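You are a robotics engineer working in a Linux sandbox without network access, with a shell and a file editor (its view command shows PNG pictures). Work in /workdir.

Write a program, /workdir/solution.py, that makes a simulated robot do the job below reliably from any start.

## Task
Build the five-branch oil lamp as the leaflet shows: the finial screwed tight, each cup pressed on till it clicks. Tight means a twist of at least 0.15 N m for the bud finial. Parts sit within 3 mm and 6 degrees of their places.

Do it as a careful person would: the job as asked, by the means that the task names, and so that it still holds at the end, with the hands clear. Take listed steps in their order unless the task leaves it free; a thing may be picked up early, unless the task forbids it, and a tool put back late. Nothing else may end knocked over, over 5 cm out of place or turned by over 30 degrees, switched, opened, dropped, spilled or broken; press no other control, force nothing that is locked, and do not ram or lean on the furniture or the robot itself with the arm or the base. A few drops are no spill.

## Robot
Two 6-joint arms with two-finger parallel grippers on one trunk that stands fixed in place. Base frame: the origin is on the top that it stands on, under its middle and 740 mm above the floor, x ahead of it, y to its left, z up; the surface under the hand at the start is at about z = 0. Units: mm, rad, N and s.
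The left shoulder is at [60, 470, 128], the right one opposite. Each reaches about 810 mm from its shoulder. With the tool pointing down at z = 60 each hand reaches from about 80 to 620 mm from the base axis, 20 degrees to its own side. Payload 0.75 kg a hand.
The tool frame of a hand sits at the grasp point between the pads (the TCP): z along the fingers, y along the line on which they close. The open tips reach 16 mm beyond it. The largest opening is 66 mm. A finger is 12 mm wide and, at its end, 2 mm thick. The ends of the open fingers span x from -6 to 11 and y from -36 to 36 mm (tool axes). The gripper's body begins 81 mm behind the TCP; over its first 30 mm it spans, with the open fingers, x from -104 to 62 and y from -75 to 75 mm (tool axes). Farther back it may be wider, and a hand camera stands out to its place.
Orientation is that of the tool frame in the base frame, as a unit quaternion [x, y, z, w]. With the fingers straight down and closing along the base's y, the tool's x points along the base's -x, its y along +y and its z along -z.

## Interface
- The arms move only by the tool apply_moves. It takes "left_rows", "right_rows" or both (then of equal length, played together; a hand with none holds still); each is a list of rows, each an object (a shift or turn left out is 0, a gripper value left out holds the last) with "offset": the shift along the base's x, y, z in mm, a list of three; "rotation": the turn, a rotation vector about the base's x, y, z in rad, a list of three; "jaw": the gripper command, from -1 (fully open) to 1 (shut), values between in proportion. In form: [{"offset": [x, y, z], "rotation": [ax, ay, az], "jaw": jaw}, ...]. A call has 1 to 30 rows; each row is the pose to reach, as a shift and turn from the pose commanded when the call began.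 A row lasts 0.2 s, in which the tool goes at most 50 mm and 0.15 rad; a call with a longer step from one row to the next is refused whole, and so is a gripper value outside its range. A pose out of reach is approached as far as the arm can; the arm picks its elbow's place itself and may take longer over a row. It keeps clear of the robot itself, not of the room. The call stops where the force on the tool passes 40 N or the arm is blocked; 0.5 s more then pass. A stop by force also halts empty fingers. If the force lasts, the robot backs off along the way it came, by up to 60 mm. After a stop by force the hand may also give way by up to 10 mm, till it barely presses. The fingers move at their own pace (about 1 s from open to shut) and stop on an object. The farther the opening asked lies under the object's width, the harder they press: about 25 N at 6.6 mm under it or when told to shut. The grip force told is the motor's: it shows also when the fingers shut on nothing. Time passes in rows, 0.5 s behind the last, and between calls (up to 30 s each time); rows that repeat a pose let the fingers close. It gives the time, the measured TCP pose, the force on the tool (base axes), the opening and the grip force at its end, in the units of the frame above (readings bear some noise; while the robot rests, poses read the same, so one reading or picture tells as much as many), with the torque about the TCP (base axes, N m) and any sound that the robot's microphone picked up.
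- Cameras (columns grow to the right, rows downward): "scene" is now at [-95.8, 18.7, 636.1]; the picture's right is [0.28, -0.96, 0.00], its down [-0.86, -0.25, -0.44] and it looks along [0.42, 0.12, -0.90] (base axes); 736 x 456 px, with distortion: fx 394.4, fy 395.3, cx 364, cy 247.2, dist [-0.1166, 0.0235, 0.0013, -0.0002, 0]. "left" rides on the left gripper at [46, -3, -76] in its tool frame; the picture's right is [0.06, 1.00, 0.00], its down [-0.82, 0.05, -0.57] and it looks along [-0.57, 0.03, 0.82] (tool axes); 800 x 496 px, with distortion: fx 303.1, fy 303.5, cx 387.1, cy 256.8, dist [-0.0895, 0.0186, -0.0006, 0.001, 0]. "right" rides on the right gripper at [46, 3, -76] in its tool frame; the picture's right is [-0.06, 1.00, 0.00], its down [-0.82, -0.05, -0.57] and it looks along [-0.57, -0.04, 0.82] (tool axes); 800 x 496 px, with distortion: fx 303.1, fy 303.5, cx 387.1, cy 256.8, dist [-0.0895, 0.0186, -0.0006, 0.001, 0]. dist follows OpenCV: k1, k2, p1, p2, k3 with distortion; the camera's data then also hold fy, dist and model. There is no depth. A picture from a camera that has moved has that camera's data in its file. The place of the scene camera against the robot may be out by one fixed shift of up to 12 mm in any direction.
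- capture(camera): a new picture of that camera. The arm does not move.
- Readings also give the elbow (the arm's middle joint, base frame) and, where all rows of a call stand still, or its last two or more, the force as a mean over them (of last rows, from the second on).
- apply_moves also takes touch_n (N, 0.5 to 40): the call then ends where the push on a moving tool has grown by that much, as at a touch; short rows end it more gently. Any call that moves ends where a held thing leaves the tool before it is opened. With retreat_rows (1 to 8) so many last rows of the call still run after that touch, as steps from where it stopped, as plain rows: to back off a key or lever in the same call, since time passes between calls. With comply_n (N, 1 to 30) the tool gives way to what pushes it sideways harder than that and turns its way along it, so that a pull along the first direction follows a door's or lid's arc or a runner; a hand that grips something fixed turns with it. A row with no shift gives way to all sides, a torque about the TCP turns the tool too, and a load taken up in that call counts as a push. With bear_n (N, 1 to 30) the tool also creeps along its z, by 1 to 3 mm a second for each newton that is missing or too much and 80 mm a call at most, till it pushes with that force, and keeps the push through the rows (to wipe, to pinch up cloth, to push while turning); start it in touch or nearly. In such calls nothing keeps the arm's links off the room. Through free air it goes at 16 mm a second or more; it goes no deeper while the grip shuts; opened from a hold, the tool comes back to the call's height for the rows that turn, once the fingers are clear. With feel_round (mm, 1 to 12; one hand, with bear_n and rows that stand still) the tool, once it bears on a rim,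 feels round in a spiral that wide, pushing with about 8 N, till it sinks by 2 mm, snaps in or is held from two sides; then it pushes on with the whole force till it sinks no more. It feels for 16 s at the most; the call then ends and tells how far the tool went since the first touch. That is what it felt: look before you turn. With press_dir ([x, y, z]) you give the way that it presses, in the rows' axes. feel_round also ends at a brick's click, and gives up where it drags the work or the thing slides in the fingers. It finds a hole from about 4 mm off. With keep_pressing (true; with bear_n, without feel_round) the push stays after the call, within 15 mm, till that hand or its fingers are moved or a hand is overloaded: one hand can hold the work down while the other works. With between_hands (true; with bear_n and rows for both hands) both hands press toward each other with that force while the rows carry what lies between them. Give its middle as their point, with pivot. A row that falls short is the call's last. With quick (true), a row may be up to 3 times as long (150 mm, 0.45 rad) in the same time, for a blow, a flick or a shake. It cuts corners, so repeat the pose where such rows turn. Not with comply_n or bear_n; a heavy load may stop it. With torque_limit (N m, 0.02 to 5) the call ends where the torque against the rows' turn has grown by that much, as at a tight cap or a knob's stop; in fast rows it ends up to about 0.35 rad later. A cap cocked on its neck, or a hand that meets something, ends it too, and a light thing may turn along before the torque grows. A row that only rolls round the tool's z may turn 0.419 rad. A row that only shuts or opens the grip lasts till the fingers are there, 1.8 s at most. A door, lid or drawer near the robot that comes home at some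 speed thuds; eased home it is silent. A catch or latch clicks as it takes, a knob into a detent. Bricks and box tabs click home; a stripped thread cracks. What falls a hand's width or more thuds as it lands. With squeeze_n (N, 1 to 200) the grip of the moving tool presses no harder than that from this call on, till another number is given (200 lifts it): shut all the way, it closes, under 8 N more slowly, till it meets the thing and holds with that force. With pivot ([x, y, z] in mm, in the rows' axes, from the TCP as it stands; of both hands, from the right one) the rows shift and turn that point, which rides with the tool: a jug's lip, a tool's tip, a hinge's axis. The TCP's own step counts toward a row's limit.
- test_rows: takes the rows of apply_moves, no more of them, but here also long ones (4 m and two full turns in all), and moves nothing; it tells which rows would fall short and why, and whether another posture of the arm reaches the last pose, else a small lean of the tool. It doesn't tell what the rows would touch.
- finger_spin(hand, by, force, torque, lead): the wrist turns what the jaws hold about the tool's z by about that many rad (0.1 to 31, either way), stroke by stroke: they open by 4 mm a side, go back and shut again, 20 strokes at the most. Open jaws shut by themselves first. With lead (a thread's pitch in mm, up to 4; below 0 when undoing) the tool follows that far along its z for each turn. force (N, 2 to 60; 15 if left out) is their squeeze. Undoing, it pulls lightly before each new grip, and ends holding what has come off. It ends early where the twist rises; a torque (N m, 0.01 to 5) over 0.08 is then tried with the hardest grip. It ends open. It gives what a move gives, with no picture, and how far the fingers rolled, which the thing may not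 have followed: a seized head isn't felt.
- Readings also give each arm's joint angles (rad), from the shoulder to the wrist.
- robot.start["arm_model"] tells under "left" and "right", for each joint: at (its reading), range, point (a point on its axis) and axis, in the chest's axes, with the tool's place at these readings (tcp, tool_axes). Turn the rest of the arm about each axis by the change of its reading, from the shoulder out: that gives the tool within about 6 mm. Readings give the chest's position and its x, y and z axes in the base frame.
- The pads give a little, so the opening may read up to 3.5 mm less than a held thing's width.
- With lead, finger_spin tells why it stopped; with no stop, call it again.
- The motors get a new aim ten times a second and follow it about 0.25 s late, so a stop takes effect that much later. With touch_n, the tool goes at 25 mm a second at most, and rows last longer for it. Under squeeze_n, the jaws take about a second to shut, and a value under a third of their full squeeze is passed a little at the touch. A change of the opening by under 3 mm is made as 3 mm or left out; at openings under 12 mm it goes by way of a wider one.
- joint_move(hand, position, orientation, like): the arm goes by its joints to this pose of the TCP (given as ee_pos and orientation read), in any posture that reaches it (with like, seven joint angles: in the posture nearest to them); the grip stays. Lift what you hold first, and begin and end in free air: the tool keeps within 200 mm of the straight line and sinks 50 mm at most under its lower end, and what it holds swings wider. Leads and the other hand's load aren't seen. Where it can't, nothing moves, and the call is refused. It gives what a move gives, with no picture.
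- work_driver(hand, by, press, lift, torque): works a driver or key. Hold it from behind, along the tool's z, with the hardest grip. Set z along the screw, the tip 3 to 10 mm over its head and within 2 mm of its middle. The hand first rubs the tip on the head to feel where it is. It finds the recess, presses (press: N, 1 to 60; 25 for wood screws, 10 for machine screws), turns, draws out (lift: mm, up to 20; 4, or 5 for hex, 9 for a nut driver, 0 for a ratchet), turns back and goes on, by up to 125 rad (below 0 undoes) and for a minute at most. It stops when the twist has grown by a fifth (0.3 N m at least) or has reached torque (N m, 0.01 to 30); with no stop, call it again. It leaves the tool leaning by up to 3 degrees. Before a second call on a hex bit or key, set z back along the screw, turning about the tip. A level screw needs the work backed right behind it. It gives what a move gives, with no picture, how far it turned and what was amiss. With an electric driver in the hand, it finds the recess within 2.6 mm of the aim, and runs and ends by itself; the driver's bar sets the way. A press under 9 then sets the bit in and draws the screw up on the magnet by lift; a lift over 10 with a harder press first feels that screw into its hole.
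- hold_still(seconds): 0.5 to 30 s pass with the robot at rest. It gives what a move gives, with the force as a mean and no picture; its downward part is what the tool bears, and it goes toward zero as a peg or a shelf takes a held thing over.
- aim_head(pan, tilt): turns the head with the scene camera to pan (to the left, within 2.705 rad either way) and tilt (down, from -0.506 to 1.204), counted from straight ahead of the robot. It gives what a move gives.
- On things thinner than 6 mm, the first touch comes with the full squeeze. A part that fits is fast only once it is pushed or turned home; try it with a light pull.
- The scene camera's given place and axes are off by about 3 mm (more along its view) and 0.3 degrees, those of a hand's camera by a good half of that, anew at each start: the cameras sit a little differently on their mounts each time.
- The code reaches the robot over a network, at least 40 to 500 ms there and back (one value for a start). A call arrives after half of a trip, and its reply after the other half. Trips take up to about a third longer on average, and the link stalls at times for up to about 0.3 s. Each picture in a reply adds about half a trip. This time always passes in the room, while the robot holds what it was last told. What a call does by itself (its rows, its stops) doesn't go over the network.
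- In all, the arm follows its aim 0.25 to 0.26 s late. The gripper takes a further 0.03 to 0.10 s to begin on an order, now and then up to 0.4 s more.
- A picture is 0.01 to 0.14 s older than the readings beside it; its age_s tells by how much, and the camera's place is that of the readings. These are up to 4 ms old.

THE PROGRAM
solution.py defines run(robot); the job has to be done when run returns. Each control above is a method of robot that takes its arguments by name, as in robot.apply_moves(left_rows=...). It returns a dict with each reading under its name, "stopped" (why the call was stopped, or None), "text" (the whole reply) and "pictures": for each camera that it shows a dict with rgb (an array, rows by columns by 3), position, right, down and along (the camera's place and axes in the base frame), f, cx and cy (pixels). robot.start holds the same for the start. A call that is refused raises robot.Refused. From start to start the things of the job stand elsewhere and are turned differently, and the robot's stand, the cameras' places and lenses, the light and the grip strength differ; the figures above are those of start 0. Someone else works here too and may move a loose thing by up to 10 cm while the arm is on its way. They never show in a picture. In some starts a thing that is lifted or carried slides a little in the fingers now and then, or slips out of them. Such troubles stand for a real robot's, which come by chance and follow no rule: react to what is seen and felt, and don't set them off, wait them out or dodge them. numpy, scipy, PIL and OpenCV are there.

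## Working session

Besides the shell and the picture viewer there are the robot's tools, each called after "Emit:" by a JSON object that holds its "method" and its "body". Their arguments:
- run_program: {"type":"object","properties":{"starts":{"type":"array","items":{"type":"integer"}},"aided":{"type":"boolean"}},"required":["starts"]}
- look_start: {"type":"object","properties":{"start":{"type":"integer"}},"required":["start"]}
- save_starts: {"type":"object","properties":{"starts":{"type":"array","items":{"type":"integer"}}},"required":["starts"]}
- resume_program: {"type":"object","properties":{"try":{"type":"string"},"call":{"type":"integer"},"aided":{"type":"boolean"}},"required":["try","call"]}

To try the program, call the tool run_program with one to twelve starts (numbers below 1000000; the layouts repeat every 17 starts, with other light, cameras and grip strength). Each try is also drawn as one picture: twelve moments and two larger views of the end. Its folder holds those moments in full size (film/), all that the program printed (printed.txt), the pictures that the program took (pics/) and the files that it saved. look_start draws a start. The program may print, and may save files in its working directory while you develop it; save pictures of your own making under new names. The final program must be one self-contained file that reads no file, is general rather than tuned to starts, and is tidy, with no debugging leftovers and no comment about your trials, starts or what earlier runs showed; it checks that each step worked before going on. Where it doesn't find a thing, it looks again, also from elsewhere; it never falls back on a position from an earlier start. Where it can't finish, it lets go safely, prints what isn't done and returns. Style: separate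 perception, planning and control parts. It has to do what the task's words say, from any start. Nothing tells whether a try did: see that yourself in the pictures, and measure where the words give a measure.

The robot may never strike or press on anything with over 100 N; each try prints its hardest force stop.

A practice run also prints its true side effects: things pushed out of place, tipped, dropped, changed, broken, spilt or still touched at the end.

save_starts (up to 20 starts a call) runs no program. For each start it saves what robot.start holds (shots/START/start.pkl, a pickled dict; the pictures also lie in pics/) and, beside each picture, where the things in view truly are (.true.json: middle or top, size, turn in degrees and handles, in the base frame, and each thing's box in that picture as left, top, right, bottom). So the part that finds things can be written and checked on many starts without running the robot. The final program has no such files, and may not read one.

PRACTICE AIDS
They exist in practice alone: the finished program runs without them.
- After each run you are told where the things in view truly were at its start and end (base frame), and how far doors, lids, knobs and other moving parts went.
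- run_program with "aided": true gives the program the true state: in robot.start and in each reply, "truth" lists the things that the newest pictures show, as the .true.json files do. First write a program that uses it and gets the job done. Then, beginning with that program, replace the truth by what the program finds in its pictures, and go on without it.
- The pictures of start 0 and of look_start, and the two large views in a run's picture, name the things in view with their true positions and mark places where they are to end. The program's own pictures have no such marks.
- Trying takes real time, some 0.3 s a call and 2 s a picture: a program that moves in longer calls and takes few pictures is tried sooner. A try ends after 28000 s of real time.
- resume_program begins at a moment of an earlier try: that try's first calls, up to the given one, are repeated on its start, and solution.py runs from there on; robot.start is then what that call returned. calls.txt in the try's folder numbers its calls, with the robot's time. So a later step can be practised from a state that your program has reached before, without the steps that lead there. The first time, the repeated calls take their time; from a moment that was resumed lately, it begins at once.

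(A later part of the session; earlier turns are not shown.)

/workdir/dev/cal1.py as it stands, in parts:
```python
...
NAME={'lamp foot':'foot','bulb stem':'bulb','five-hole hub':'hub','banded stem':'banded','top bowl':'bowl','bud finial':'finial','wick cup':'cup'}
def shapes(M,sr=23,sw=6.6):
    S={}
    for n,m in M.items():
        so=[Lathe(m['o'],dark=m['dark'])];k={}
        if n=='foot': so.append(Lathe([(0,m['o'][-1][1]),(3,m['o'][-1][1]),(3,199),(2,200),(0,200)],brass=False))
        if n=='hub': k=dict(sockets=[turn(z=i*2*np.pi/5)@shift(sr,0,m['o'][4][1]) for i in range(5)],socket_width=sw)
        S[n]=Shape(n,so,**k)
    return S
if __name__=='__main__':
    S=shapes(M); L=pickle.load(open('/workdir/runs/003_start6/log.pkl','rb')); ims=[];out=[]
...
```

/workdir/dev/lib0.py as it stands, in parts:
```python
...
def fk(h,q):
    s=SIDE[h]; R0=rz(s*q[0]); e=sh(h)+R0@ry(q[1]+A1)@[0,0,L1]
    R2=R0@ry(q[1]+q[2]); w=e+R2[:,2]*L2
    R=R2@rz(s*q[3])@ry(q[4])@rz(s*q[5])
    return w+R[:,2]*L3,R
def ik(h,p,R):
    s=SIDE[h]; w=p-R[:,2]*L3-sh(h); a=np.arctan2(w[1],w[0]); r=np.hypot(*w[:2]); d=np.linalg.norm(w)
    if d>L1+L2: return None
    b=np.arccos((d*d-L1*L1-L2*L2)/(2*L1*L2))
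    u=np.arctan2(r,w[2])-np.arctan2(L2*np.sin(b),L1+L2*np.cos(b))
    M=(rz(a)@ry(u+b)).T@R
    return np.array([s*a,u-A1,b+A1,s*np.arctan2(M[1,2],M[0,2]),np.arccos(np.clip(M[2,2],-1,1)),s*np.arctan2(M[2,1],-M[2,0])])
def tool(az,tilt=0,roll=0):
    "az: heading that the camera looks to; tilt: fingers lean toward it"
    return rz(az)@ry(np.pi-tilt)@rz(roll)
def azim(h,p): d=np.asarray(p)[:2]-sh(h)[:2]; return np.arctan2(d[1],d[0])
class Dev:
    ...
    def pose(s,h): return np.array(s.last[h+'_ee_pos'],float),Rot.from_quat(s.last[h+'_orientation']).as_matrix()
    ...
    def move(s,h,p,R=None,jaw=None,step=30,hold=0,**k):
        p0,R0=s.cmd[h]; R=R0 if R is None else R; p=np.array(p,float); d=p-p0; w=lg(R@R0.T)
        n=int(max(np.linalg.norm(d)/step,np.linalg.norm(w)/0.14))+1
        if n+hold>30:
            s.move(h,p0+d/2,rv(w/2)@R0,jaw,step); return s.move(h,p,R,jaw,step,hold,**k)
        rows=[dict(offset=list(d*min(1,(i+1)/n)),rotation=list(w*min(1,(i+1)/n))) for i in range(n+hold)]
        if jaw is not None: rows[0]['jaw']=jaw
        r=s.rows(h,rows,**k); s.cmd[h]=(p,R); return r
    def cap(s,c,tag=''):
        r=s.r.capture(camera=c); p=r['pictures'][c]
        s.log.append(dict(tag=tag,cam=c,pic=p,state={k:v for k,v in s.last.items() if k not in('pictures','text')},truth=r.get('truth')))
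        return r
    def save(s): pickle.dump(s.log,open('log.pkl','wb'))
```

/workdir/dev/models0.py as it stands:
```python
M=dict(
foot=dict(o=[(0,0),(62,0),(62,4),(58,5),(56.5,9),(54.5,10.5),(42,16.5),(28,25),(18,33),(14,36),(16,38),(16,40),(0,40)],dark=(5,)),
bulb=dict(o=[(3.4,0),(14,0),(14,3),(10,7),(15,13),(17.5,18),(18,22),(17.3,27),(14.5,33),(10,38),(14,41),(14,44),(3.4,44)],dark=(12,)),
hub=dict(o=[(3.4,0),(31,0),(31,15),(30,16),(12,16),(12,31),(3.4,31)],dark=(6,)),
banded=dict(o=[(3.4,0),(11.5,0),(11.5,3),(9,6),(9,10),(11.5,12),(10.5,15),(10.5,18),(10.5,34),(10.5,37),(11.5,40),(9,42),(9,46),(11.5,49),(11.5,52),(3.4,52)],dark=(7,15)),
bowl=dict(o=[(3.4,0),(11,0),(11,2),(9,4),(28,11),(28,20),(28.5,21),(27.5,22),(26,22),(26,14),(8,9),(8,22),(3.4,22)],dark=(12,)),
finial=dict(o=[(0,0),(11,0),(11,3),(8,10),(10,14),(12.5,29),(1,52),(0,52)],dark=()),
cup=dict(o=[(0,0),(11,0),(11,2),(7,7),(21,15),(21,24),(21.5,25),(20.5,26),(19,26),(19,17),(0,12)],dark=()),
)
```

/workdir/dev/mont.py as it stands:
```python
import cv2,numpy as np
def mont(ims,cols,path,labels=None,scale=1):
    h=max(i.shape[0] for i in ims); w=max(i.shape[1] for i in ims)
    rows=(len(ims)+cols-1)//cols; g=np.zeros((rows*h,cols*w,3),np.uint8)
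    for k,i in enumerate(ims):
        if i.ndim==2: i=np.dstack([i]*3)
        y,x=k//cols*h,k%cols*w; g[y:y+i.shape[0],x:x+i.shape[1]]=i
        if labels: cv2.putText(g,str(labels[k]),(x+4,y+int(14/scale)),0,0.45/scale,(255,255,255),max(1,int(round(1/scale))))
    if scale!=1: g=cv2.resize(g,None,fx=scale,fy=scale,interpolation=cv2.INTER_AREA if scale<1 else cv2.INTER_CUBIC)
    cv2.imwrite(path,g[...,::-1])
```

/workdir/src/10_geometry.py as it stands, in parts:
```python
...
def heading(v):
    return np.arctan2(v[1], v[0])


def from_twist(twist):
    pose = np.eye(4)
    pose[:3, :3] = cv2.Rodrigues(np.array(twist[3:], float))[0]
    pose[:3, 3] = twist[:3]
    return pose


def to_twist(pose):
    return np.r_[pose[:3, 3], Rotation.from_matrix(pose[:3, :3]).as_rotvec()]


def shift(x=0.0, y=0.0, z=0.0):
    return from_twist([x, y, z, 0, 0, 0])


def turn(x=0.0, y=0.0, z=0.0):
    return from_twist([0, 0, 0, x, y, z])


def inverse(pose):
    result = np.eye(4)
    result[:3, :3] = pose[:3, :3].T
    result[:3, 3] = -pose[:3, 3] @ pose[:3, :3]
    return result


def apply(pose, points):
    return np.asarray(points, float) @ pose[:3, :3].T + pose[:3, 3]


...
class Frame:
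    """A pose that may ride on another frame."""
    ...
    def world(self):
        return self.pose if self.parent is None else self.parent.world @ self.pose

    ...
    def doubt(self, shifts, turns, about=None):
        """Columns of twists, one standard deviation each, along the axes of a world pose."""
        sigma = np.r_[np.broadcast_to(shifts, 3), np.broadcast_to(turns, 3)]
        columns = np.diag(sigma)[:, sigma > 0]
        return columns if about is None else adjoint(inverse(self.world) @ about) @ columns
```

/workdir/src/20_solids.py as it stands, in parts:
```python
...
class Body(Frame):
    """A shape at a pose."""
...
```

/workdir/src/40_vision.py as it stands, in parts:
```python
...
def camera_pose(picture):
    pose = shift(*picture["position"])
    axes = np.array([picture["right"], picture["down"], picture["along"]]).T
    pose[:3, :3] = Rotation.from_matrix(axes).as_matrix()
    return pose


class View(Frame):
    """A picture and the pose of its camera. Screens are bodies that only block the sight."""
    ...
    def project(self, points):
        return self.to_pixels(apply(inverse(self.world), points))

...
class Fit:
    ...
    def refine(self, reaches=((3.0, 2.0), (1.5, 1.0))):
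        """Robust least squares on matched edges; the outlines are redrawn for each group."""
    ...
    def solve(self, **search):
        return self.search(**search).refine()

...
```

View /workdir/tmp/a.png

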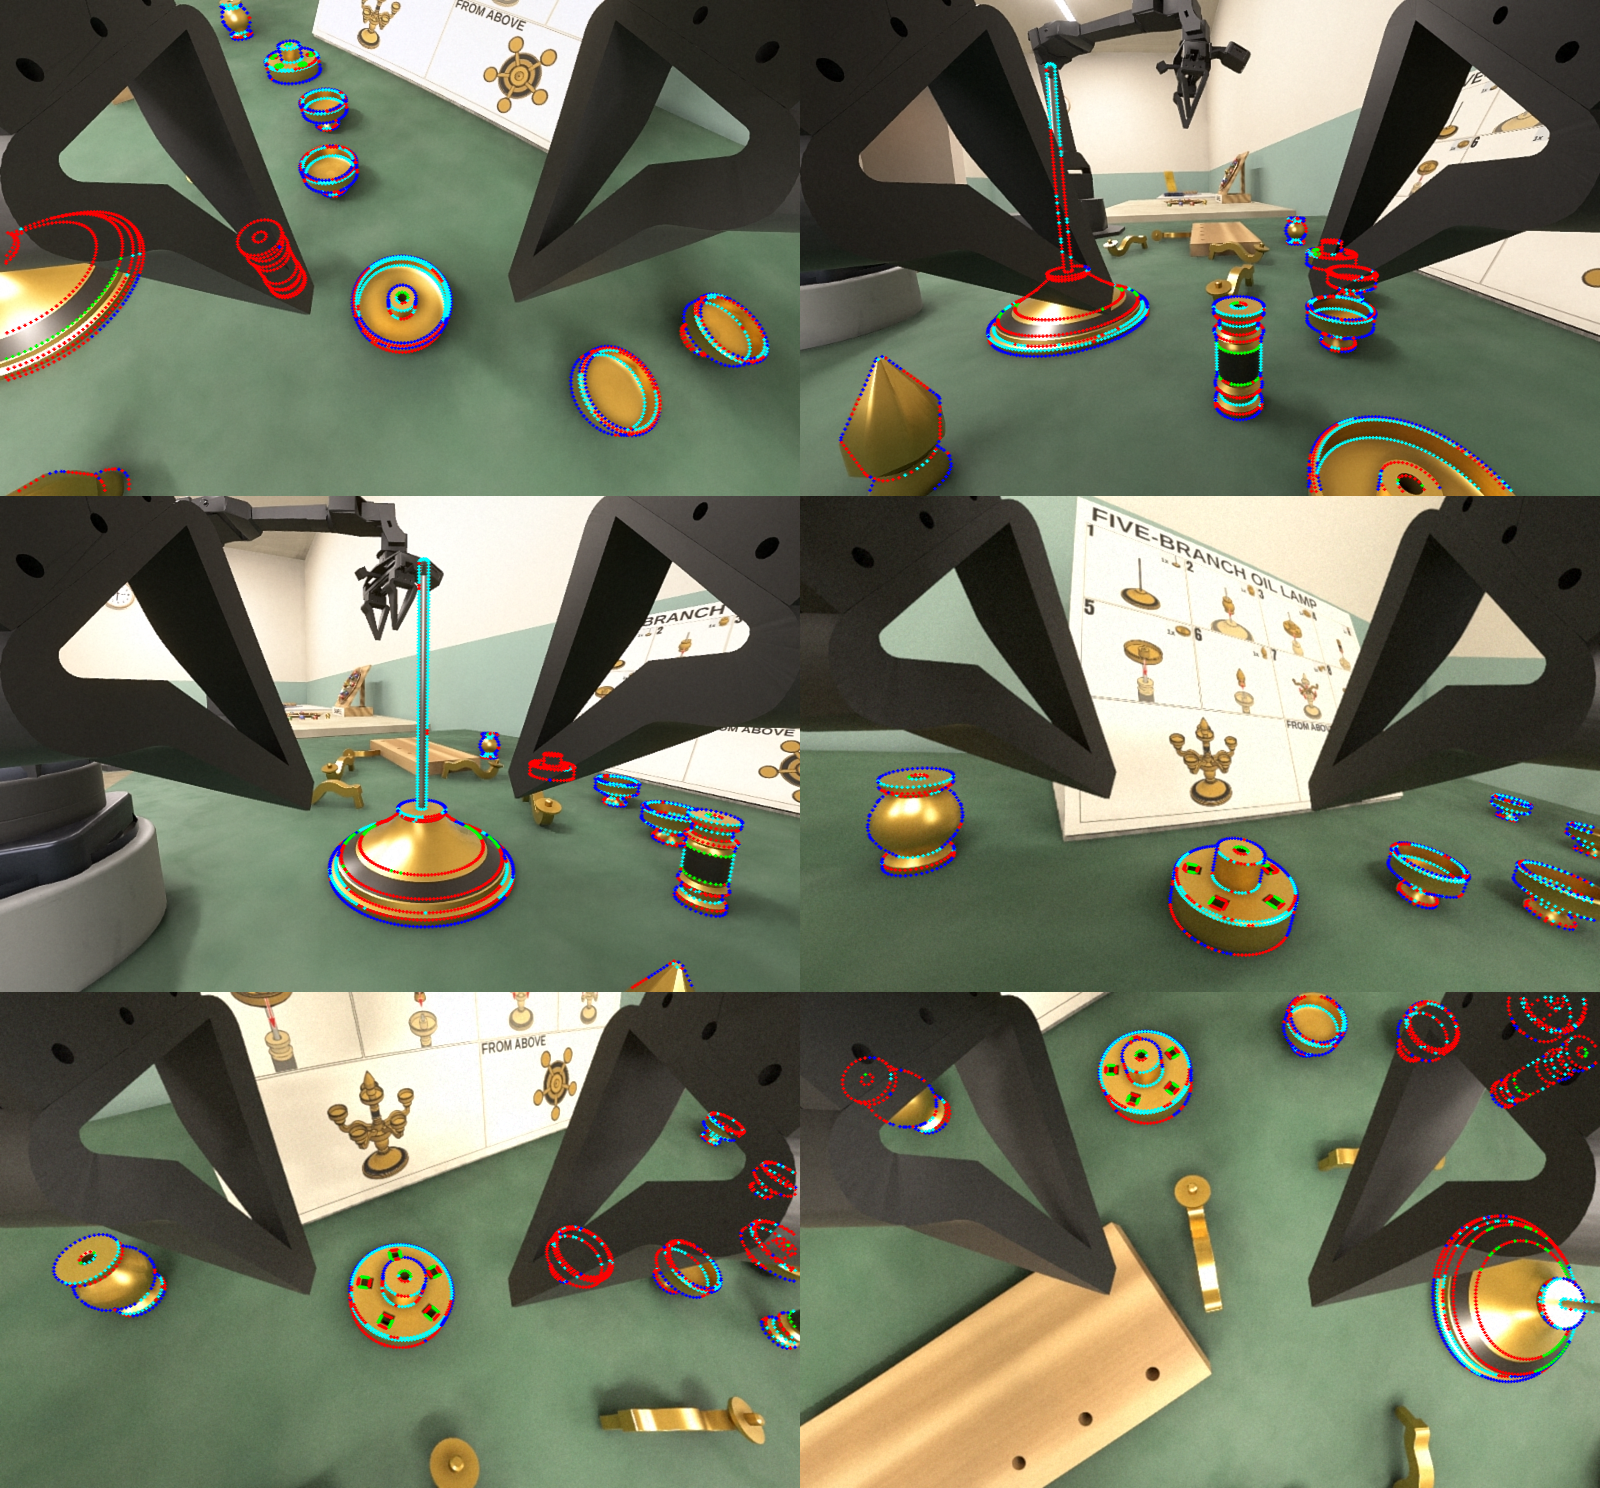

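```bash
cd /workdir/dev; cat > cal2.py <<'E'
from core import *
import lib0
from scipy.optimize import least_squares
L=pickle.load(open('/workdir/runs/003_start6/log.pkl','rb')); P=pickle.load(open('/workdir/tmp/poses1.pkl','rb'))
def FK(h,q):
    p,R=lib0.fk(h,q);T=shift(*p);T[:3,:3]=R;return T
for h,idx in (('right',range(0,15)),('left',[16,17,18,19,20,21,22,23,24,26,28,30])):
    Q=[np.delete(L[i]['state'][h+'_joint angles'],2) for i in idx]
    def res(x): return np.array([to_twist(inverse(FK(h,q+x[:6])@shift(*x[6:9]))@P[i])*[1,1,1,200,200,200] for q,i in zip(Q,idx)])
    r=least_squares(lambda x:np.r_[res(x).ravel(),x[6:]/2],np.zeros(9),loss='soft_l1')
    print(h,np.degrees(r.x[:6]),r.x[6:]); print(np.c_[res(r.x)*[1,1,1,.286,.286,.286],Q])
E
python3 cal2.py
```

```text
right [ 1.18  0.64 -0.57 -3.36  0.77  0.14] [-1.35 -0.57  0.61]
[[-0.88  0.31  0.83 -0.01 -0.33 -0.06  0.7  -0.39  2.52  0.01  1.   -0.02]
 [-0.46  0.47 -1.65  0.06  0.33  0.04  0.72  0.09  2.11  0.01  1.48 -0.  ]
 [ 0.38 -1.36 -0.52  0.37 -0.57  0.    0.26 -0.16  2.48  0.01  0.01 -0.01]
 [-0.33 -0.91  0.72  0.18 -0.07 -0.19  1.19 -0.5   2.76  0.02  0.08 -0.01]
 [ 0.28 -0.14  1.1   0.22  0.03  0.09  1.19 -0.12  2.05  0.01  1.2   0.  ]
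 [-0.82  0.1  -0.07  0.02  0.22  0.08  1.18  0.33  1.55  0.01  1.81  0.  ]
 [ 0.5  -1.79 -0.34 -0.23 -0.07  0.02  0.75 -0.24  2.56 -0.01  0.02  0.01]
 [ 0.15  0.15 -0.94 -0.25  0.27  0.07  0.74  0.1   1.85  0.01  1.18  0.  ]
 [ 0.25  1.32 -1.15  0.11 -0.37  0.19  0.74  0.56  1.23  0.    1.9   0.  ]
 [-0.41  0.49  0.84  0.02 -0.05 -0.21  0.57 -0.04  2.35  1.24  0.61 -1.84]
 [ 0.03  0.79  0.28  0.25 -0.1   0.12  0.93  0.16  1.71  0.01  1.26  0.  ]
 [-0.45  0.89 -0.35  0.08 -0.1   0.09  0.92  0.66  1.01  0.01  2.02  0.  ]
 [ 1.11 -1.15  1.08  0.09 -0.   -0.11  1.5  -0.17  2.47 -1.33  0.32  1.63]
 [ 2.99 -0.13  2.96  0.18 -0.07 -0.15  1.5  -0.39  2.14 -0.47  0.71  0.67]
 [-0.85 -0.26 -2.71 -0.28  0.19 -0.03  1.27 -0.08  1.79  0.01  0.63 -0.  ]]
left [-2.08 -0.76  0.76  5.53 -0.6   1.94] [-0.52  0.44 -0.64]
[[-0.99 -1.46 -0.24  0.28 -0.2  -0.41  0.45  0.06  2.24  0.44  0.04 -0.45]
 [-1.98  0.36 -0.06  0.14  0.61 -0.07  0.45  0.4   1.41  0.02  1.34 -0.01]
 [ 0.68 -0.17  0.34  0.28 -0.05 -0.    0.7   0.26  1.96  0.17  0.12 -0.18]
 [ 1.    0.11  2.19  0.09 -0.13  0.03  0.7   0.69  0.94  0.02  1.51 -0.01]
 [-1.85 -1.56 -1.31  0.19  0.45 -0.43  0.8  -0.07  2.38  0.4   0.03 -0.4 ]
 [ 0.12  0.63  1.17  0.17 -0.26  0.09  0.8   0.26  1.64  0.01  1.25 -0.01]
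 [ 0.   -0.02  2.46 -0.02 -0.29 -0.05  0.8   0.74  0.9   0.01  2.02  0.  ]
 [ 1.34 -0.78 -0.54 -0.07 -0.31  0.04  0.47  0.24  1.84  0.62  1.04 -1.65]
 [-1.43  2.72 -0.96  0.31 -0.02  0.07  0.47 -0.41  2.4   0.02  1.1  -0.02]
 [ 0.69  0.63 -0.97 -0.   -0.08  0.11  0.98 -0.31  2.3   0.02  1.12 -0.03]
 [-0.23  1.4  -2.43  0.04  0.01  0.34  1.44 -0.61  2.73 -0.74  0.67  1.3 ]
 [ 0.81 -0.95  1.38 -0.19 -0.26  0.06  0.88 -0.22  2.21  0.04  1.15 -1.35]]
```

```bash
cd /workdir; cat > solution.py <<'E'
import sys; sys.path.insert(0,'/workdir/dev')
from lib0 import *
def run(robot):
    d=Dev(robot); h='right'; rec=[]
    def note(tag): rec.append((tag,d.last['clock'],d.cmd[h],d.pose(h),d.q(h),d.last[h+'_wrist_force']+d.last[h+'_wrist_torque']))
    note('start')
    d.last=robot.hold_still(seconds=2);note('still')
    print(robot.test_rows(right_rows=[dict(offset=[0,0,0]),dict(offset=[500,0,0])])['text'])
    d.move('left',[330,330,230])
    p=np.array([330,-160,150.]); R=tool(azim(h,p)); d.move(h,p,R);note('arrive')
    for s in (0.5,0.5,1,2,4,8): d.last=robot.hold_still(seconds=s);note('hold')
    q=ik(h,p,R)
    def goq(q,tag,**k): d.move(h,*fk(h,q),**k); note(tag)
    d.cap(h,'base')
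    t=time.time()
    for j,st in enumerate((.004,.004,.005,.008,.008,.008)):
        for n,k in enumerate([1]*6+[-1]*9+[1]*3):
            q[j]+=k*st; goq(q,f'j{j}')
            if j in(0,3,4,5) and n in (3,5,7,9,11,14): d.cap(h,f'j{j}')
    print(time.time()-t)
    pickle.dump(rec,open('rec.pkl','wb')); d.save()
E
(for i in $(seq 8); do sleep 12; ps aux --sort=-%cpu | head -4 | cut -c1-150; done > tmp/ps.txt 2>&1 &) 
```

```text
(no output)
```

Emit:
{"method": "run_program", "body": {"starts": [6], "aided": true}}

```text
start 6: the program ran to its end; ended at 157 s after 143 calls; force stops 0; side effects: none; picture: runs/004_start6/film.png
truly, at the start (base frame, mm): lamp foot middle [200.0, -12.0, 100.0], turned 55.0 degrees; bulb stem middle [503.0, 254.0, 22.0], turned 129.0 degrees; five-hole hub middle [491.0, 103.0, 16.0], turned -92.0 degrees; banded stem middle [317.0, -132.0, 26.0], turned -136.0 degrees; top bowl middle [353.0, -202.0, 11.0], turned 13.0 degrees; scroll branch middle [374.0, 145.0, 14.0], turned -28.0 degrees; scroll branch middle [164.0, 133.0, 14.0], turned 141.0 degrees; scroll branch middle [280.0, 355.0, 8.0], turned -176.0 degrees; scroll branch middle [343.0, 8.0, 14.0], turned -124.0 degrees; scroll branch middle [209.0, 234.0, 14.0], turned -129.0 degrees; bud finial middle [186.0, -161.0, 26.0], turned 12.0 degrees; wick cup middle [395.0, -87.0, 13.0], turned 165.0 degrees; wick cup middle [389.0, -320.0, 13.0], turned -147.0 degrees; wick cup middle [448.0, -14.0, 13.0], turned 81.0 degrees; wick cup middle [229.0, -322.0, 13.0], turned 139.0 degrees; wick cup middle [470.0, -365.0, 13.0], turned -177.0 degrees
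truly, at the end (base frame, mm): lamp foot middle [200.0, -12.0, 100.0], turned 55.0 degrees; bulb stem middle [503.0, 254.0, 22.0], turned 129.0 degrees; five-hole hub middle [491.0, 103.0, 16.0], turned -92.0 degrees; banded stem middle [317.0, -132.0, 26.0], turned -136.0 degrees; top bowl middle [353.0, -202.0, 11.0], turned 13.0 degrees; scroll branch middle [374.0, 145.0, 14.0], turned -28.0 degrees; scroll branch middle [164.0, 133.0, 14.0], turned 141.0 degrees; scroll branch middle [280.0, 355.0, 8.0], turned -176.0 degrees; scroll branch middle [343.0, 8.0, 14.0], turned -124.0 degrees; scroll branch middle [209.0, 234.0, 14.0], turned -129.0 degrees; bud finial middle [186.0, -161.0, 26.0], turned 12.0 degrees; wick cup middle [395.0, -87.0, 13.0], turned 165.0 degrees; wick cup middle [389.0, -320.0, 13.0], turned -147.0 degrees; wick cup middle [448.0, -14.0, 13.0], turned 81.0 degrees; wick cup middle [229.0, -322.0, 13.0], turned 139.0 degrees; wick cup middle [470.0, -365.0, 13.0], turned -177.0 degrees
right hand would fall short: row 2 (row 2: the arm is stretched; short by 302.0 mm and 0.0 rad; no clear posture reaches the last pose from here)
182.421071767807
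```

```bash
cd /workdir/dev; tail -8 ../tmp/ps.txt; python3 -c "
from lib0 import *
np.set_printoptions(precision=1)
rec=pickle.load(open('../runs/004_start6/rec.pkl','rb'))
q0=ik('right',*rec[2][2])
for tag,t,c,p,q,f in rec:
    qc=ik('right',*c)
    print(tag,t,np.int32(np.round((qc-q0)*1000)).sum(),np.int32(np.round((q-q0)*1000)),p[0]-rec[2][2][0],f[:3])
"
```

```text
USER       PID %CPU %MEM    VSZ   RSS TTY      STAT START   TIME COMMAND
root         1  0.3  0.3  65892 13452 ?        S<Ll 23:43   0:03 /process_api --firecracker-init --addr 0.0.0.0:2024 --max-ws-buffer-size 32768 --bloc
USER       PID %CPU %MEM    VSZ   RSS TTY      STAT START   TIME COMMAND
root         1  0.3  0.3  66432 13992 ?        S<Ll 23:43   0:03 /process_api --firecracker-init --addr 0.0.0.0:2024 --max-ws-buffer-size 32768 --bloc
start 0.0 -92 [-477 -250   83    2  179  374] [  47.2 -184.1   69.8] [0.8, 0.5, 0.6]
still 2.7 -92 [-477 -250   83    0  179  374] [  47.2 -184.1   69.9] [0.3, -0.4, -0.5]
arrive 8.0 0 [-2 -8 10  5  3  5] [-2.1 -2.2  0.4] [-6.5, -7.3, -1.3]
hold 9.3 0 [ 1 -6  6  3  3  5] [-2.7 -1.   0.4] [-4.9, -7.5, -2.3]
hold 10.6 0 [ 1 -4  6  3  3  5] [-2.5 -0.7  0.5] [-4.5, -6.1, -1.9]
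hold 12.5 0 [ 1 -4  4  3  3  5] [-2.  -0.5  0.5] [-3.9, -4.4, -1.6]
hold 15.3 0 [ 3 -4  3  3  3  5] [-1.8 -0.1  0.6] [-3.6, -4.4, -0.2]
hold 20.2 0 [ 3 -3  1  3  1  5] [-1.6  0.6  0.6] [-2.2, -4.1, -0.2]
hold 29.0 0 [ 3 -1  1  3  1  5] [-1.4  1.1  0.3] [-1.3, -2.6, 0.0]
j0 30.6 4 [ 3 -1  1  3  1  5] [-1.4  1.1  0.2] [0.4, -0.3, 1.9]
j0 31.7 8 [ 3 -1  1  3  3  2] [-1.7  0.8  0.1] [-4.3, -6.5, -2.9]
j0 32.7 12 [ 8 -1 -1  5  3  0] [-3.5  2.3  0.2] [-3.7, -5.9, -0.8]
j0 33.8 16 [10 -1 -1  9  3 -3] [-4.5  3.4  0.3] [-0.7, -0.8, 0.4]
j0 35.4 20 [17 -1  1  7  0 -3] [-6.   5.6 -0.1] [3.6, 3.7, 4.2]
j0 36.5 24 [20 -1  1  7  0  0] [-7.6  6.4 -0.5] [1.5, 2.4, 2.9]
j0 38.0 20 [22 -1  3  7  0  0] [-7.9  6.3 -0.8] [2.6, 4.2, 3.2]
j0 39.1 16 [19 -1  3  7  0 -3] [-6.6  5.2 -0.9] [2.0, 2.2, 2.1]
j0 40.7 12 [12 -1  3  7  3 -3] [-5.2  3.1 -0.9] [-3.2, -2.2, -1.0]
j0 41.7 8 [ 6  1  3  7  3 -5] [-3.6  1.6 -1. ] [-3.9, -4.2, -1.1]
j0 43.3 4 [ 5  1  3  5  3 -3] [-3.  1. -1.] [-1.0, 0.8, 1.3]
j0 44.3 0 [-1  1  3  5  3 -3] [-1.3 -0.2 -1.2] [1.6, 3.1, 2.4]
j0 45.9 -4 [-6  1  3  7  0 -3] [ 0.6 -1.3 -1.2] [1.5, 2.4, 1.9]
j0 47.0 -8 [-9  1  4  7 -2 -3] [ 1.8 -2.2 -1.3] [2.8, 5.4, 2.8]
j0 48.0 -12 [-13   1   4   7  -4  -3] [ 2.8 -3.2 -1.7] [1.5, 1.0, 1.7]
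j0 49.6 -8 [-13   1   6   7  -4   0] [ 2.7 -3.5 -2.1] [3.8, 4.0, 3.0]
j0 50.6 -4 [-9  1  6  5 -4 -2] [ 1.7 -2.6 -2.2] [1.1, 1.6, 1.5]
j0 51.7 0 [-6  1  6  5 -4 -2] [ 0.8 -1.9 -2.3] [-0.2, -1.4, -0.4]
j1 52.7 4 [-6  1  6  5 -2 -7] [ 0.4 -1.9 -2.3] [-4.4, -5.1, -1.0]
j1 53.8 8 [-6  1  6  5 -2 -7] [ 0.4 -1.9 -2.3] [-1.3, -1.5, 1.4]
j1 54.8 12 [-6  1  6  5 -2 -7] [ 0.5 -1.7 -2.4] [-1.4, -1.9, 1.9]
j1 55.9 16 [-6  6  6  5  0 -7] [ 0.1 -2.1 -4.2] [-4.2, -4.1, -0.9]
j1 56.9 20 [-6  8  6  5 -4 -7] [ 0.4 -1.3 -4.9] [-0.9, -1.5, 1.7]
j1 58.0 24 [-4 13  6  5 -2 -7] [-0.4 -1.2 -8. ] [-3.8, -5.0, -1.2]
j1 59.0 20 [-4 15  6  5  1 -7] [-0.8 -1.7 -8. ] [-5.2, -7.0, -3.1]
j1 60.1 16 [-4 15  6  7  0 -7] [-0.8 -1.1 -7.9] [-1.1, -0.9, 0.8]
j1 61.1 12 [-4 15  6  7  0 -7] [-0.6 -0.9 -7.9] [-0.7, -1.4, 0.0]
j1 62.2 8 [-4 15  6  7  1 -7] [-0.9 -1.2 -7.8] [-2.2, -3.0, -2.4]
j1 63.2 4 [-4 15  4  7  0 -7] [-0.6 -0.9 -7.6] [-2.7, -2.0, -3.0]
j1 64.3 0 [-4 15  4  7  1 -7] [-0.6 -1.1 -7.3] [0.7, 1.3, -2.1]
j1 65.3 -4 [-4 15  4  7  3 -7] [-0.7 -1.2 -7. ] [3.8, 5.5, -0.1]
j1 66.3 -8 [-4 13  4  7  0 -7] [-0.3 -0.9 -6.9] [2.9, 3.4, -1.7]
j1 67.4 -12 [-4 10  4  7  0 -7] [-0.4 -0.8 -5.3] [5.2, 5.6, -1.1]
j1 68.5 -8 [-4 10  4  7  0 -7] [-0.5 -0.8 -5.1] [4.7, 4.9, -0.9]
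j1 69.6 -4 [-4 10  4  7 -2 -7] [-0.2 -0.5 -5. ] [2.2, 2.1, -0.9]
j1 70.7 0 [-4  8  6  7 -6 -7] [ 0.1 -0.4 -5.3] [5.9, 6.6, 1.5]
j2 71.7 5 [-4  8  8  7 -4 -7] [-0.4 -1.1 -6.1] [5.8, 5.6, 1.3]
j2 72.8 10 [-4  8 13  5 -6 -5] [-0.9 -1.7 -7.1] [3.9, 4.2, 1.5]
j2 73.8 15 [-4  8 15  5 -2 -5] [-1.9 -2.8 -7.4] [4.3, 4.8, 2.0]
j2 74.9 20 [-4  8 18  5 -2 -5] [-2.6 -3.4 -8.6] [4.7, 5.8, 2.8]
j2 75.9 25 [-4  8 23  5  1 -5] [-4.  -4.8 -9.9] [1.3, 1.8, -0.2]
j2 77.0 30 [-4  8 27  5  1 -5] [ -4.8  -5.8 -11.4] [4.2, 5.9, 3.0]
j2 78.0 25 [-4  8 30  5  0 -5] [ -4.7  -6.2 -12. ] [0.6, 0.7, -0.5]
j2 79.1 20 [-4  8 30  5  0 -5] [ -4.6  -6.1 -11.9] [-1.5, -1.1, -1.5]
j2 80.1 15 [-4  8 25  5  3 -5] [ -4.2  -5.5 -10.4] [-3.5, -4.5, -4.1]
j2 81.2 10 [-4  8 22  9  3 -7] [-4.2 -4.4 -9.3] [-4.2, -2.9, -3.5]
j2 82.2 5 [-2  8 13  5  3 -5] [-2.4 -3.  -6.7] [-2.6, -5.1, -4.4]
j2 83.3 0 [-2  8  8  9  3 -5] [-1.9 -1.6 -5.3] [-3.7, -2.7, -3.8]
j2 84.4 -5 [-2  6 -1  9  7 -5] [-0.6 -0.1 -2.5] [-3.1, -4.0, -1.9]
j2 85.6 -10 [-2  6 -4  9  7 -5] [-0.1  0.3 -1.4] [-5.0, -4.6, -3.1]
j2 86.6 -15 [ -2   6 -11   9   7  -5] [0.8 1.4 0.4] [-4.3, -4.9, -4.2]
j2 87.7 -10 [ -2   6 -10   9   1  -5] [ 1.4  2.1 -0.2] [4.9, 5.8, 2.4]
j2 88.8 -5 [-2  6 -4  7  1 -5] [ 0.7  0.8 -1.6] [4.1, 5.6, 3.1]
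j2 89.8 0 [-2  6 -1  7  1 -5] [ 0.3  0.3 -2.5] [4.1, 4.6, 2.4]
j3 90.9 8 [-2  6  1  9  0 -5] [-0.4  0.2 -3. ] [5.4, 5.4, 2.7]
j3 91.9 16 [-2  6  1 17  8 -5] [-2.6  0.3 -2.9] [-4.4, -3.9, -2.9]
j3 93.0 24 [-2  6  1 26  5 -5] [-3.6  1.8 -2.7] [1.9, 2.4, 1.6]
j3 94.0 32 [-4  6  3 35  0 -7] [-4.2  3.4 -2.9] [5.2, 5.9, 3.4]
j3 95.6 40 [-4  6  3 42  5 -2] [-5.7  3.7 -3. ] [-2.9, -3.3, -2.9]
j3 96.6 48 [-2  6  3 51 -4 -2] [-6.3  5.8 -3.3] [4.0, 4.6, 2.3]
j3 98.2 40 [-2  6  4 49 -4 -2] [-6.7  5.4 -3.8] [-0.7, -1.3, -1.6]
j3 99.5 32 [-2  6  4 42 -4 -2] [-5.6  4.5 -3.8] [-0.2, 0.7, -0.3]
j3 101.0 24 [-2  6  4 35 -2 -7] [-4.7  3.3 -3.6] [1.2, 2.5, 0.4]
j3 102.0 16 [-2  6  4 28 -4 -7] [-3.6  2.6 -3.7] [3.3, 3.6, 1.6]
j3 103.6 8 [-2  4  6 21 -4 -7] [-2.5  1.6 -3.7] [2.2, 2.8, 0.2]
j3 104.7 0 [-2  4  6  9 -2 -3] [-1.  -0.5 -4. ] [-1.9, -1.4, -2.3]
j3 106.2 -8 [-2  4  6  2 -2 -3] [ 0.1 -1.1 -3.7] [3.4, 4.3, 1.6]
j3 107.2 -16 [-2  4  6 -5 -4 -3] [ 1.1 -1.7 -3.8] [3.6, 3.9, 2.4]
j3 108.4 -24 [ -2   4   6 -12  -6  -3] [ 2.2 -2.6 -3.8] [3.0, 2.8, 0.4]
j3 109.9 -16 [ -2   4   6 -10  -2  -3] [ 1.8 -2.9 -3.8] [2.3, 2.1, 0.5]
j3 111.0 -8 [-2  4  6 -9 -2 -3] [ 1.6 -2.7 -3.6] [0.3, 0.6, -1.6]
j3 112.0 0 [-2  4  6  5 -2 -5] [-0.3 -0.8 -3.8] [0.7, 3.0, -0.9]
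j4 113.1 8 [-2  4  6  5  5 -5] [-1.3 -1.9 -3.8] [0.1, 2.5, -0.1]
j4 114.1 16 [-4  4  6  5 12 -7] [-2.1 -3.3 -3.7] [-0.6, 0.3, -0.8]
j4 115.2 24 [-4  4  6  5 15 -7] [-2.6 -4.1 -3.6] [0.8, 1.6, -0.6]
j4 116.2 32 [-4  4  6  5 28 -7] [-4.1 -5.6 -3.7] [0.0, 0.1, -1.8]
j4 117.8 40 [-4  4  4  5 40 -7] [-5.7 -7.  -2.9] [-2.7, -5.3, -3.4]
j4 118.9 48 [-4  4  4  5 50 -7] [-6.7 -8.4 -2.5] [-2.4, -3.0, -3.6]
j4 120.5 40 [-2  4  3  7 47 -5] [-6.4 -7.6 -2.1] [0.6, -1.1, 0.7]
j4 121.6 32 [-2  4  3  7 38 -5] [-5.4 -6.1 -2.1] [1.7, 1.4, 1.3]
j4 123.2 24 [-2  4  3  7 29 -5] [-4.2 -4.8 -2.4] [0.2, -0.4, 0.2]
j4 124.2 16 [-2  4  3  5 21 -5] [-3.2 -3.5 -2.5] [3.0, 2.6, 0.4]
j4 125.8 8 [-2  3  4  5 12 -5] [-2.1 -2.3 -2.6] [2.9, 4.3, 1.7]
j4 126.8 0 [-2  3  4  5  8 -5] [-1.6 -1.8 -2.7] [-0.6, -1.8, -0.5]
j4 128.4 -8 [-4  3  4  9 -7 -7] [ 0.2  0.4 -2.4] [3.4, 4.7, 2.3]
j4 129.5 -16 [ -4   3   4  10 -16  -7] [ 1.3  1.5 -2.8] [4.4, 4.6, 2.9]
j4 130.5 -24 [ -4   3   6  10 -25  -7] [ 2.3  2.8 -2.8] [4.0, 5.1, 3.3]
j4 132.1 -16 [ -4   3   8   9 -25  -7] [ 2.1  2.4 -3.3] [4.4, 5.2, 1.9]
j4 133.2 -8 [ -6   3   8   9 -16  -9] [ 1.2  0.6 -3.6] [0.2, -0.7, -1.0]
j4 134.2 0 [-6  3  8  9 -6 -9] [ 0.1 -0.6 -3.5] [-2.8, -3.0, -3.8]
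j5 135.3 8 [-6  3  8  7 -4  2] [ 0.  -0.9 -3.4] [-2.9, -2.9, -3.6]
j5 136.3 16 [-6  3  6  7 -4 10] [ 0.2 -0.9 -3.2] [-1.4, -1.9, -1.1]
j5 137.4 24 [-4  3  6  5 -4 19] [ 0.  -0.8 -3.2] [2.4, 1.4, 0.3]
j5 138.4 32 [-2  3  6  5 -4 30] [-0.3 -0.8 -3.2] [-0.5, -0.4, -0.7]
j5 140.0 40 [-2  3  6  5 -4 35] [-0.8 -0.7 -3.2] [3.2, 4.1, 1.4]
j5 141.0 48 [-2  3  8  5 -4 42] [-0.8 -0.8 -3.3] [0.0, -0.1, -0.4]
j5 142.6 40 [-4  3  8  7 -4 33] [-0.8 -1.  -3.3] [2.3, 3.9, 1.6]
j5 143.7 32 [-4  3  8  7 -4 33] [-0.8 -1.  -3.3] [2.3, 0.7, 0.5]
j5 145.4 24 [-4  3  8  5 -2 30] [-0.9 -1.1 -3.2] [-0.9, -0.9, -1.5]
j5 146.4 16 [-4  3  8  7  1 19] [-1.3 -1.3 -3.2] [-2.6, -3.9, -2.8]
j5 148.0 8 [-4  3  6  9  1  5] [-1.4 -1.3 -2.9] [-2.4, -1.8, -1.7]
j5 149.1 0 [-4  3  6  9  5  0] [-1.6 -1.9 -2.6] [-5.0, -5.9, -3.5]
j5 150.7 -8 [-4  3  4  9  0 -7] [-0.5 -0.9 -2.7] [2.4, 1.5, 1.1]
j5 151.8 -16 [ -4   3   4  10   1 -19] [-1.  -1.1 -2.7] [0.9, 1.0, 0.8]
j5 152.8 -24 [ -4   3   4   9   3 -23] [-1.3 -1.5 -2.4] [-1.5, -1.0, -1.3]
j5 154.5 -16 [ -4   3   4   9   5 -24] [-1.2 -1.4 -2.3] [-2.8, -3.1, -2.2]
j5 155.5 -8 [ -4   3   4  12   5 -21] [-1.3 -1.3 -2.2] [0.0, -0.2, 0.7]
j5 156.6 0 [-4  3  4  7  1 -9] [-0.5 -1.2 -2.3] [0.8, 0.4, 1.6]
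```

```bash
cd /workdir/dev; cat > cal3.py <<'E'
from cal1 import *
S=shapes(M); L=pickle.load(open('/workdir/runs/004_start6/log.pkl','rb'))
E0=from_twist([-1.7,-2.6,2,.06,.013,-.035]);T0=None
for i,l in enumerate(L):
    h=l['cam'];T=shift(*l['state'][h+'_ee_pos']);T[:3,:3]=Rotation.from_quat(l['state'][h+'_orientation']).as_matrix()
    C=camera_pose(l['pic'])
    if T0 is None: T0=T; MO=inverse(T)@C
    T1=C@inverse(MO)
    hand=Frame(T1@E0); v=View(l['pic'],MO,hand)
    B=[Body(S[NAME[t['name']]],shift(*t['centre'][:2])@turn(z=np.radians(t['yaw']))) for t in L[0]['truth'] if t['name'] in NAME]
    f=Fit([v],B,[(hand,hand.doubt(4,[.02,.02,.02]))]).solve().refine().refine()
    k=[1,1,1,1000,1000,1000]
    print(l['tag'],to_twist(inverse(T0)@T1)*k,to_twist(inverse(T1)@hand.pose)*k,to_twist(inverse(T)@T1)[:3])
E
python3 cal3.py
```

```text
base [-0.  0.  0. -0. -0.  0.] [ -1.54  -2.35   1.86  61.81  12.38 -28.91] [-0.  0.  0.]
j0 [  0.41   4.05   0.05  -4.91   2.73 -15.01] [ -1.59  -2.62   1.83  61.73  12.77 -28.64] [0.08 0.21 0.03]
j0 [  0.04   8.56   0.53  -3.39  -0.17 -23.25] [ -1.59  -2.82   1.99  61.77  13.11 -29.16] [-0.08  0.41 -0.3 ]
j0 [  0.42   6.97   1.21  -3.37   1.67 -22.34] [ -1.61  -2.57   1.83  61.84  12.67 -29.23] [ 0.06  0.37 -0.02]
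j0 [  1.19   2.47   1.    -3.33   6.2  -13.46] [ -1.56  -2.63   2.    61.95  12.82 -28.84] [ 0.1   0.5  -0.31]
j0 [ 1.17 -0.57  1.35 -2.18  5.48 -4.71] [ -1.76  -2.61   1.77  61.96  12.64 -29.12] [ 0.26  0.38 -0.14]
j0 [ 0.32 -5.65  1.88 -3.51  2.02 10.  ] [ -1.46  -2.71   1.93  61.79  12.48 -29.44] [-0.13  0.35 -0.09]
j3 [  0.28   3.94   3.42 -31.39   7.84   0.87] [ -1.53  -2.68   1.95  62.3   13.4  -29.09] [0.16 0.33 0.21]
j3 [  0.     6.95   3.75 -46.3    5.95   9.19] [ -1.42  -2.46   2.26  62.1   13.42 -29.16] [0.3  0.17 0.13]
j3 [  0.49   5.59   3.83 -38.46   7.88   7.76] [ -1.45  -2.58   2.2   62.2   12.95 -29.4 ] [ 0.27  0.22 -0.28]
j3 [  0.41   2.69   4.07 -25.     7.    -0.7 ] [ -1.5   -2.42   1.95  62.07  13.16 -29.2 ] [0.08 0.06 0.06]
j3 [ 0.72 -1.09  3.79 -5.23  8.28 -1.82] [ -1.53  -2.5    2.1   61.81  13.06 -28.94] [-0.21  0.29 -0.51]
j3 [ 0.45 -5.1   4.13 14.42  6.35 -5.65] [ -1.72  -2.51   1.66  61.71  11.96 -29.26] [0.05 0.06 0.05]
j4 [ 6.74 -2.12  3.65 -3.24 37.01 -3.38] [ -1.62  -2.64   1.82  62.88  12.68 -27.67] [-0.06  0.29 -0.34]
j4 [10.66 -2.05  2.52 -3.11 57.31 -3.35] [ -1.66  -2.8    1.88  62.97  12.49 -26.27] [ 0.04  0.26 -0.27]
j4 [ 7.43 -1.73  2.55 -3.28 41.61 -3.65] [ -1.57  -2.62   1.8   62.65  12.95 -26.84] [-0.62  0.03  0.13]
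j4 [ 4.65 -1.48  2.72 -3.12 26.97 -3.91] [ -1.64  -2.72   1.84  62.36  12.46 -27.81] [ 0.01  0.22 -0.08]
j4 [ 2.58 -1.48  2.81 -3.39 15.62 -3.73] [ -1.72  -2.64   1.91  62.49  12.62 -28.74] [ 0.27  0.3  -0.18]
j4 [ -3.91  -1.47   3.26  -7.15 -15.96  -3.6 ] [ -1.38  -2.43   1.94  61.59  12.75 -30.73] [-0.19  0.2   0.17]
j5 [ 0.79 -1.81  3.37 -1.3   5.82 30.93] [ -1.69  -2.56   1.95  62.17  10.3  -29.17] [ 0.1   0.28 -0.12]
j5 [ 0.68 -1.61  3.39 -2.01  6.14 42.79] [ -1.48  -2.61   2.    62.53   9.62 -29.1 ] [-0.34  0.13 -0.2 ]
j5 [ 1.   -1.81  3.61 -3.72  6.51 34.99] [ -1.63  -2.53   1.84  62.19  10.31 -28.95] [-0.18  0.05  0.02]
j5 [ 1.91 -1.62  3.39 -3.82 10.46 21.27] [ -1.76  -2.72   1.85  62.1   10.91 -28.99] [ 0.18  0.05 -0.1 ]
j5 [ 1.95 -1.61  2.99 -6.14 12.67  3.11] [ -1.35  -2.53   1.81  62.15  12.6  -28.62] [-0.44  0.24  0.09]
j5 [  1.9   -1.58   2.4   -6.58  10.85 -19.79] [ -1.68  -2.51   2.08  61.76  13.72 -29.  ] [ 0.01  0.23 -0.29]
```

```bash
cd /workdir/dev; cat > rect.py <<'E'
from core import *
def rect(v,F,xr,zr,k=10,grid=5,poly=None):
    xs=np.arange(xr[0],xr[1],1/k); zs=np.arange(zr[1],zr[0],-1/k); X,Z=np.meshgrid(xs,zs)
    u=v.project(apply(F,np.dstack([X,0*X,Z])))
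    im=cv2.remap(v.rgb,np.float32(u[...,0]),np.float32(u[...,1]),cv2.INTER_CUBIC)
    for x in range(int(np.ceil(xr[0]/grid))*grid,int(xr[1]),grid):
        for z in range(int(np.ceil(zr[0]/grid))*grid,int(zr[1]),grid):
            p=(int(round((x-xr[0])*k)),int(round((zr[1]-z)*k)))
            cv2.circle(im,p,2 if x%10==0 and z%10==0 else 1,(0,0,255) if x and z else (255,0,0),-1)
            if x%10==0 and z==0: cv2.putText(im,str(x),(p[0]-8,im.shape[0]-3),0,.4,(255,255,255))
            if z%10==0 and x==0: cv2.putText(im,str(z),(0,p[1]+4),0,.4,(255,255,255))
    for P in poly or []:
        cv2.polylines(im,[np.int32((np.array(P)-[xr[0],zr[1]])*[k,-k]*16)],True,(255,0,255),1,cv2.LINE_AA,4)
    return im
def handT(l,h=None):
    h=h or l['cam'];T=shift(*l['state'][h+'_ee_pos']);T[:3,:3]=Rotation.from_quat(l['state'][h+'_orientation']).as_matrix();return T
if __name__=='__main__':
    L=pickle.load(open('/workdir/runs/003_start6/log.pkl','rb')); P=pickle.load(open('/workdir/tmp/poses1.pkl','rb'))
    def V(i): return View(L[i]['pic'],P[i]@inverse(handT(L[i]))@camera_pose(L[i]['pic']))
    ims=[]
    for i,c,yaw in ((28,[209,234,14],-129),(23,[374,145,14],-28),(26,[209,234,14],-129)):
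        F=shift(*c)@turn(z=np.radians(yaw))@turn(y=np.radians(15))@shift(-37,0,-11); v=V(i)
        s=np.sign(apply(inverse(F),v.world[:3,3])[1])
        ims.append(rect(v,F@shift(0,4*s,0),(-12,86),(-18,40),8))
    for i in (24,26):
        F=shift(280,355,8)@turn(z=np.radians(-176))@turn(y=-0.05)@turn(x=np.radians(83))@shift(-37,0,-11); v=V(i)
        ims.append(rect(v,F@shift(0,4,0),(-12,86),(-18,40),8))
    def lat(i,c,r,h,k):
        v=V(i); a=heading(v.world[:3,3]-[*c,0]); return rect(v,shift(*c)@turn(z=a+np.pi/2),(-r,r),(-8,h),k)
    ims.append(lat(3,[200,-12],65,60,6))
    mont(ims,2,'/workdir/tmp/a.png')
E
python3 rect.py
```

```text
(no output)
```

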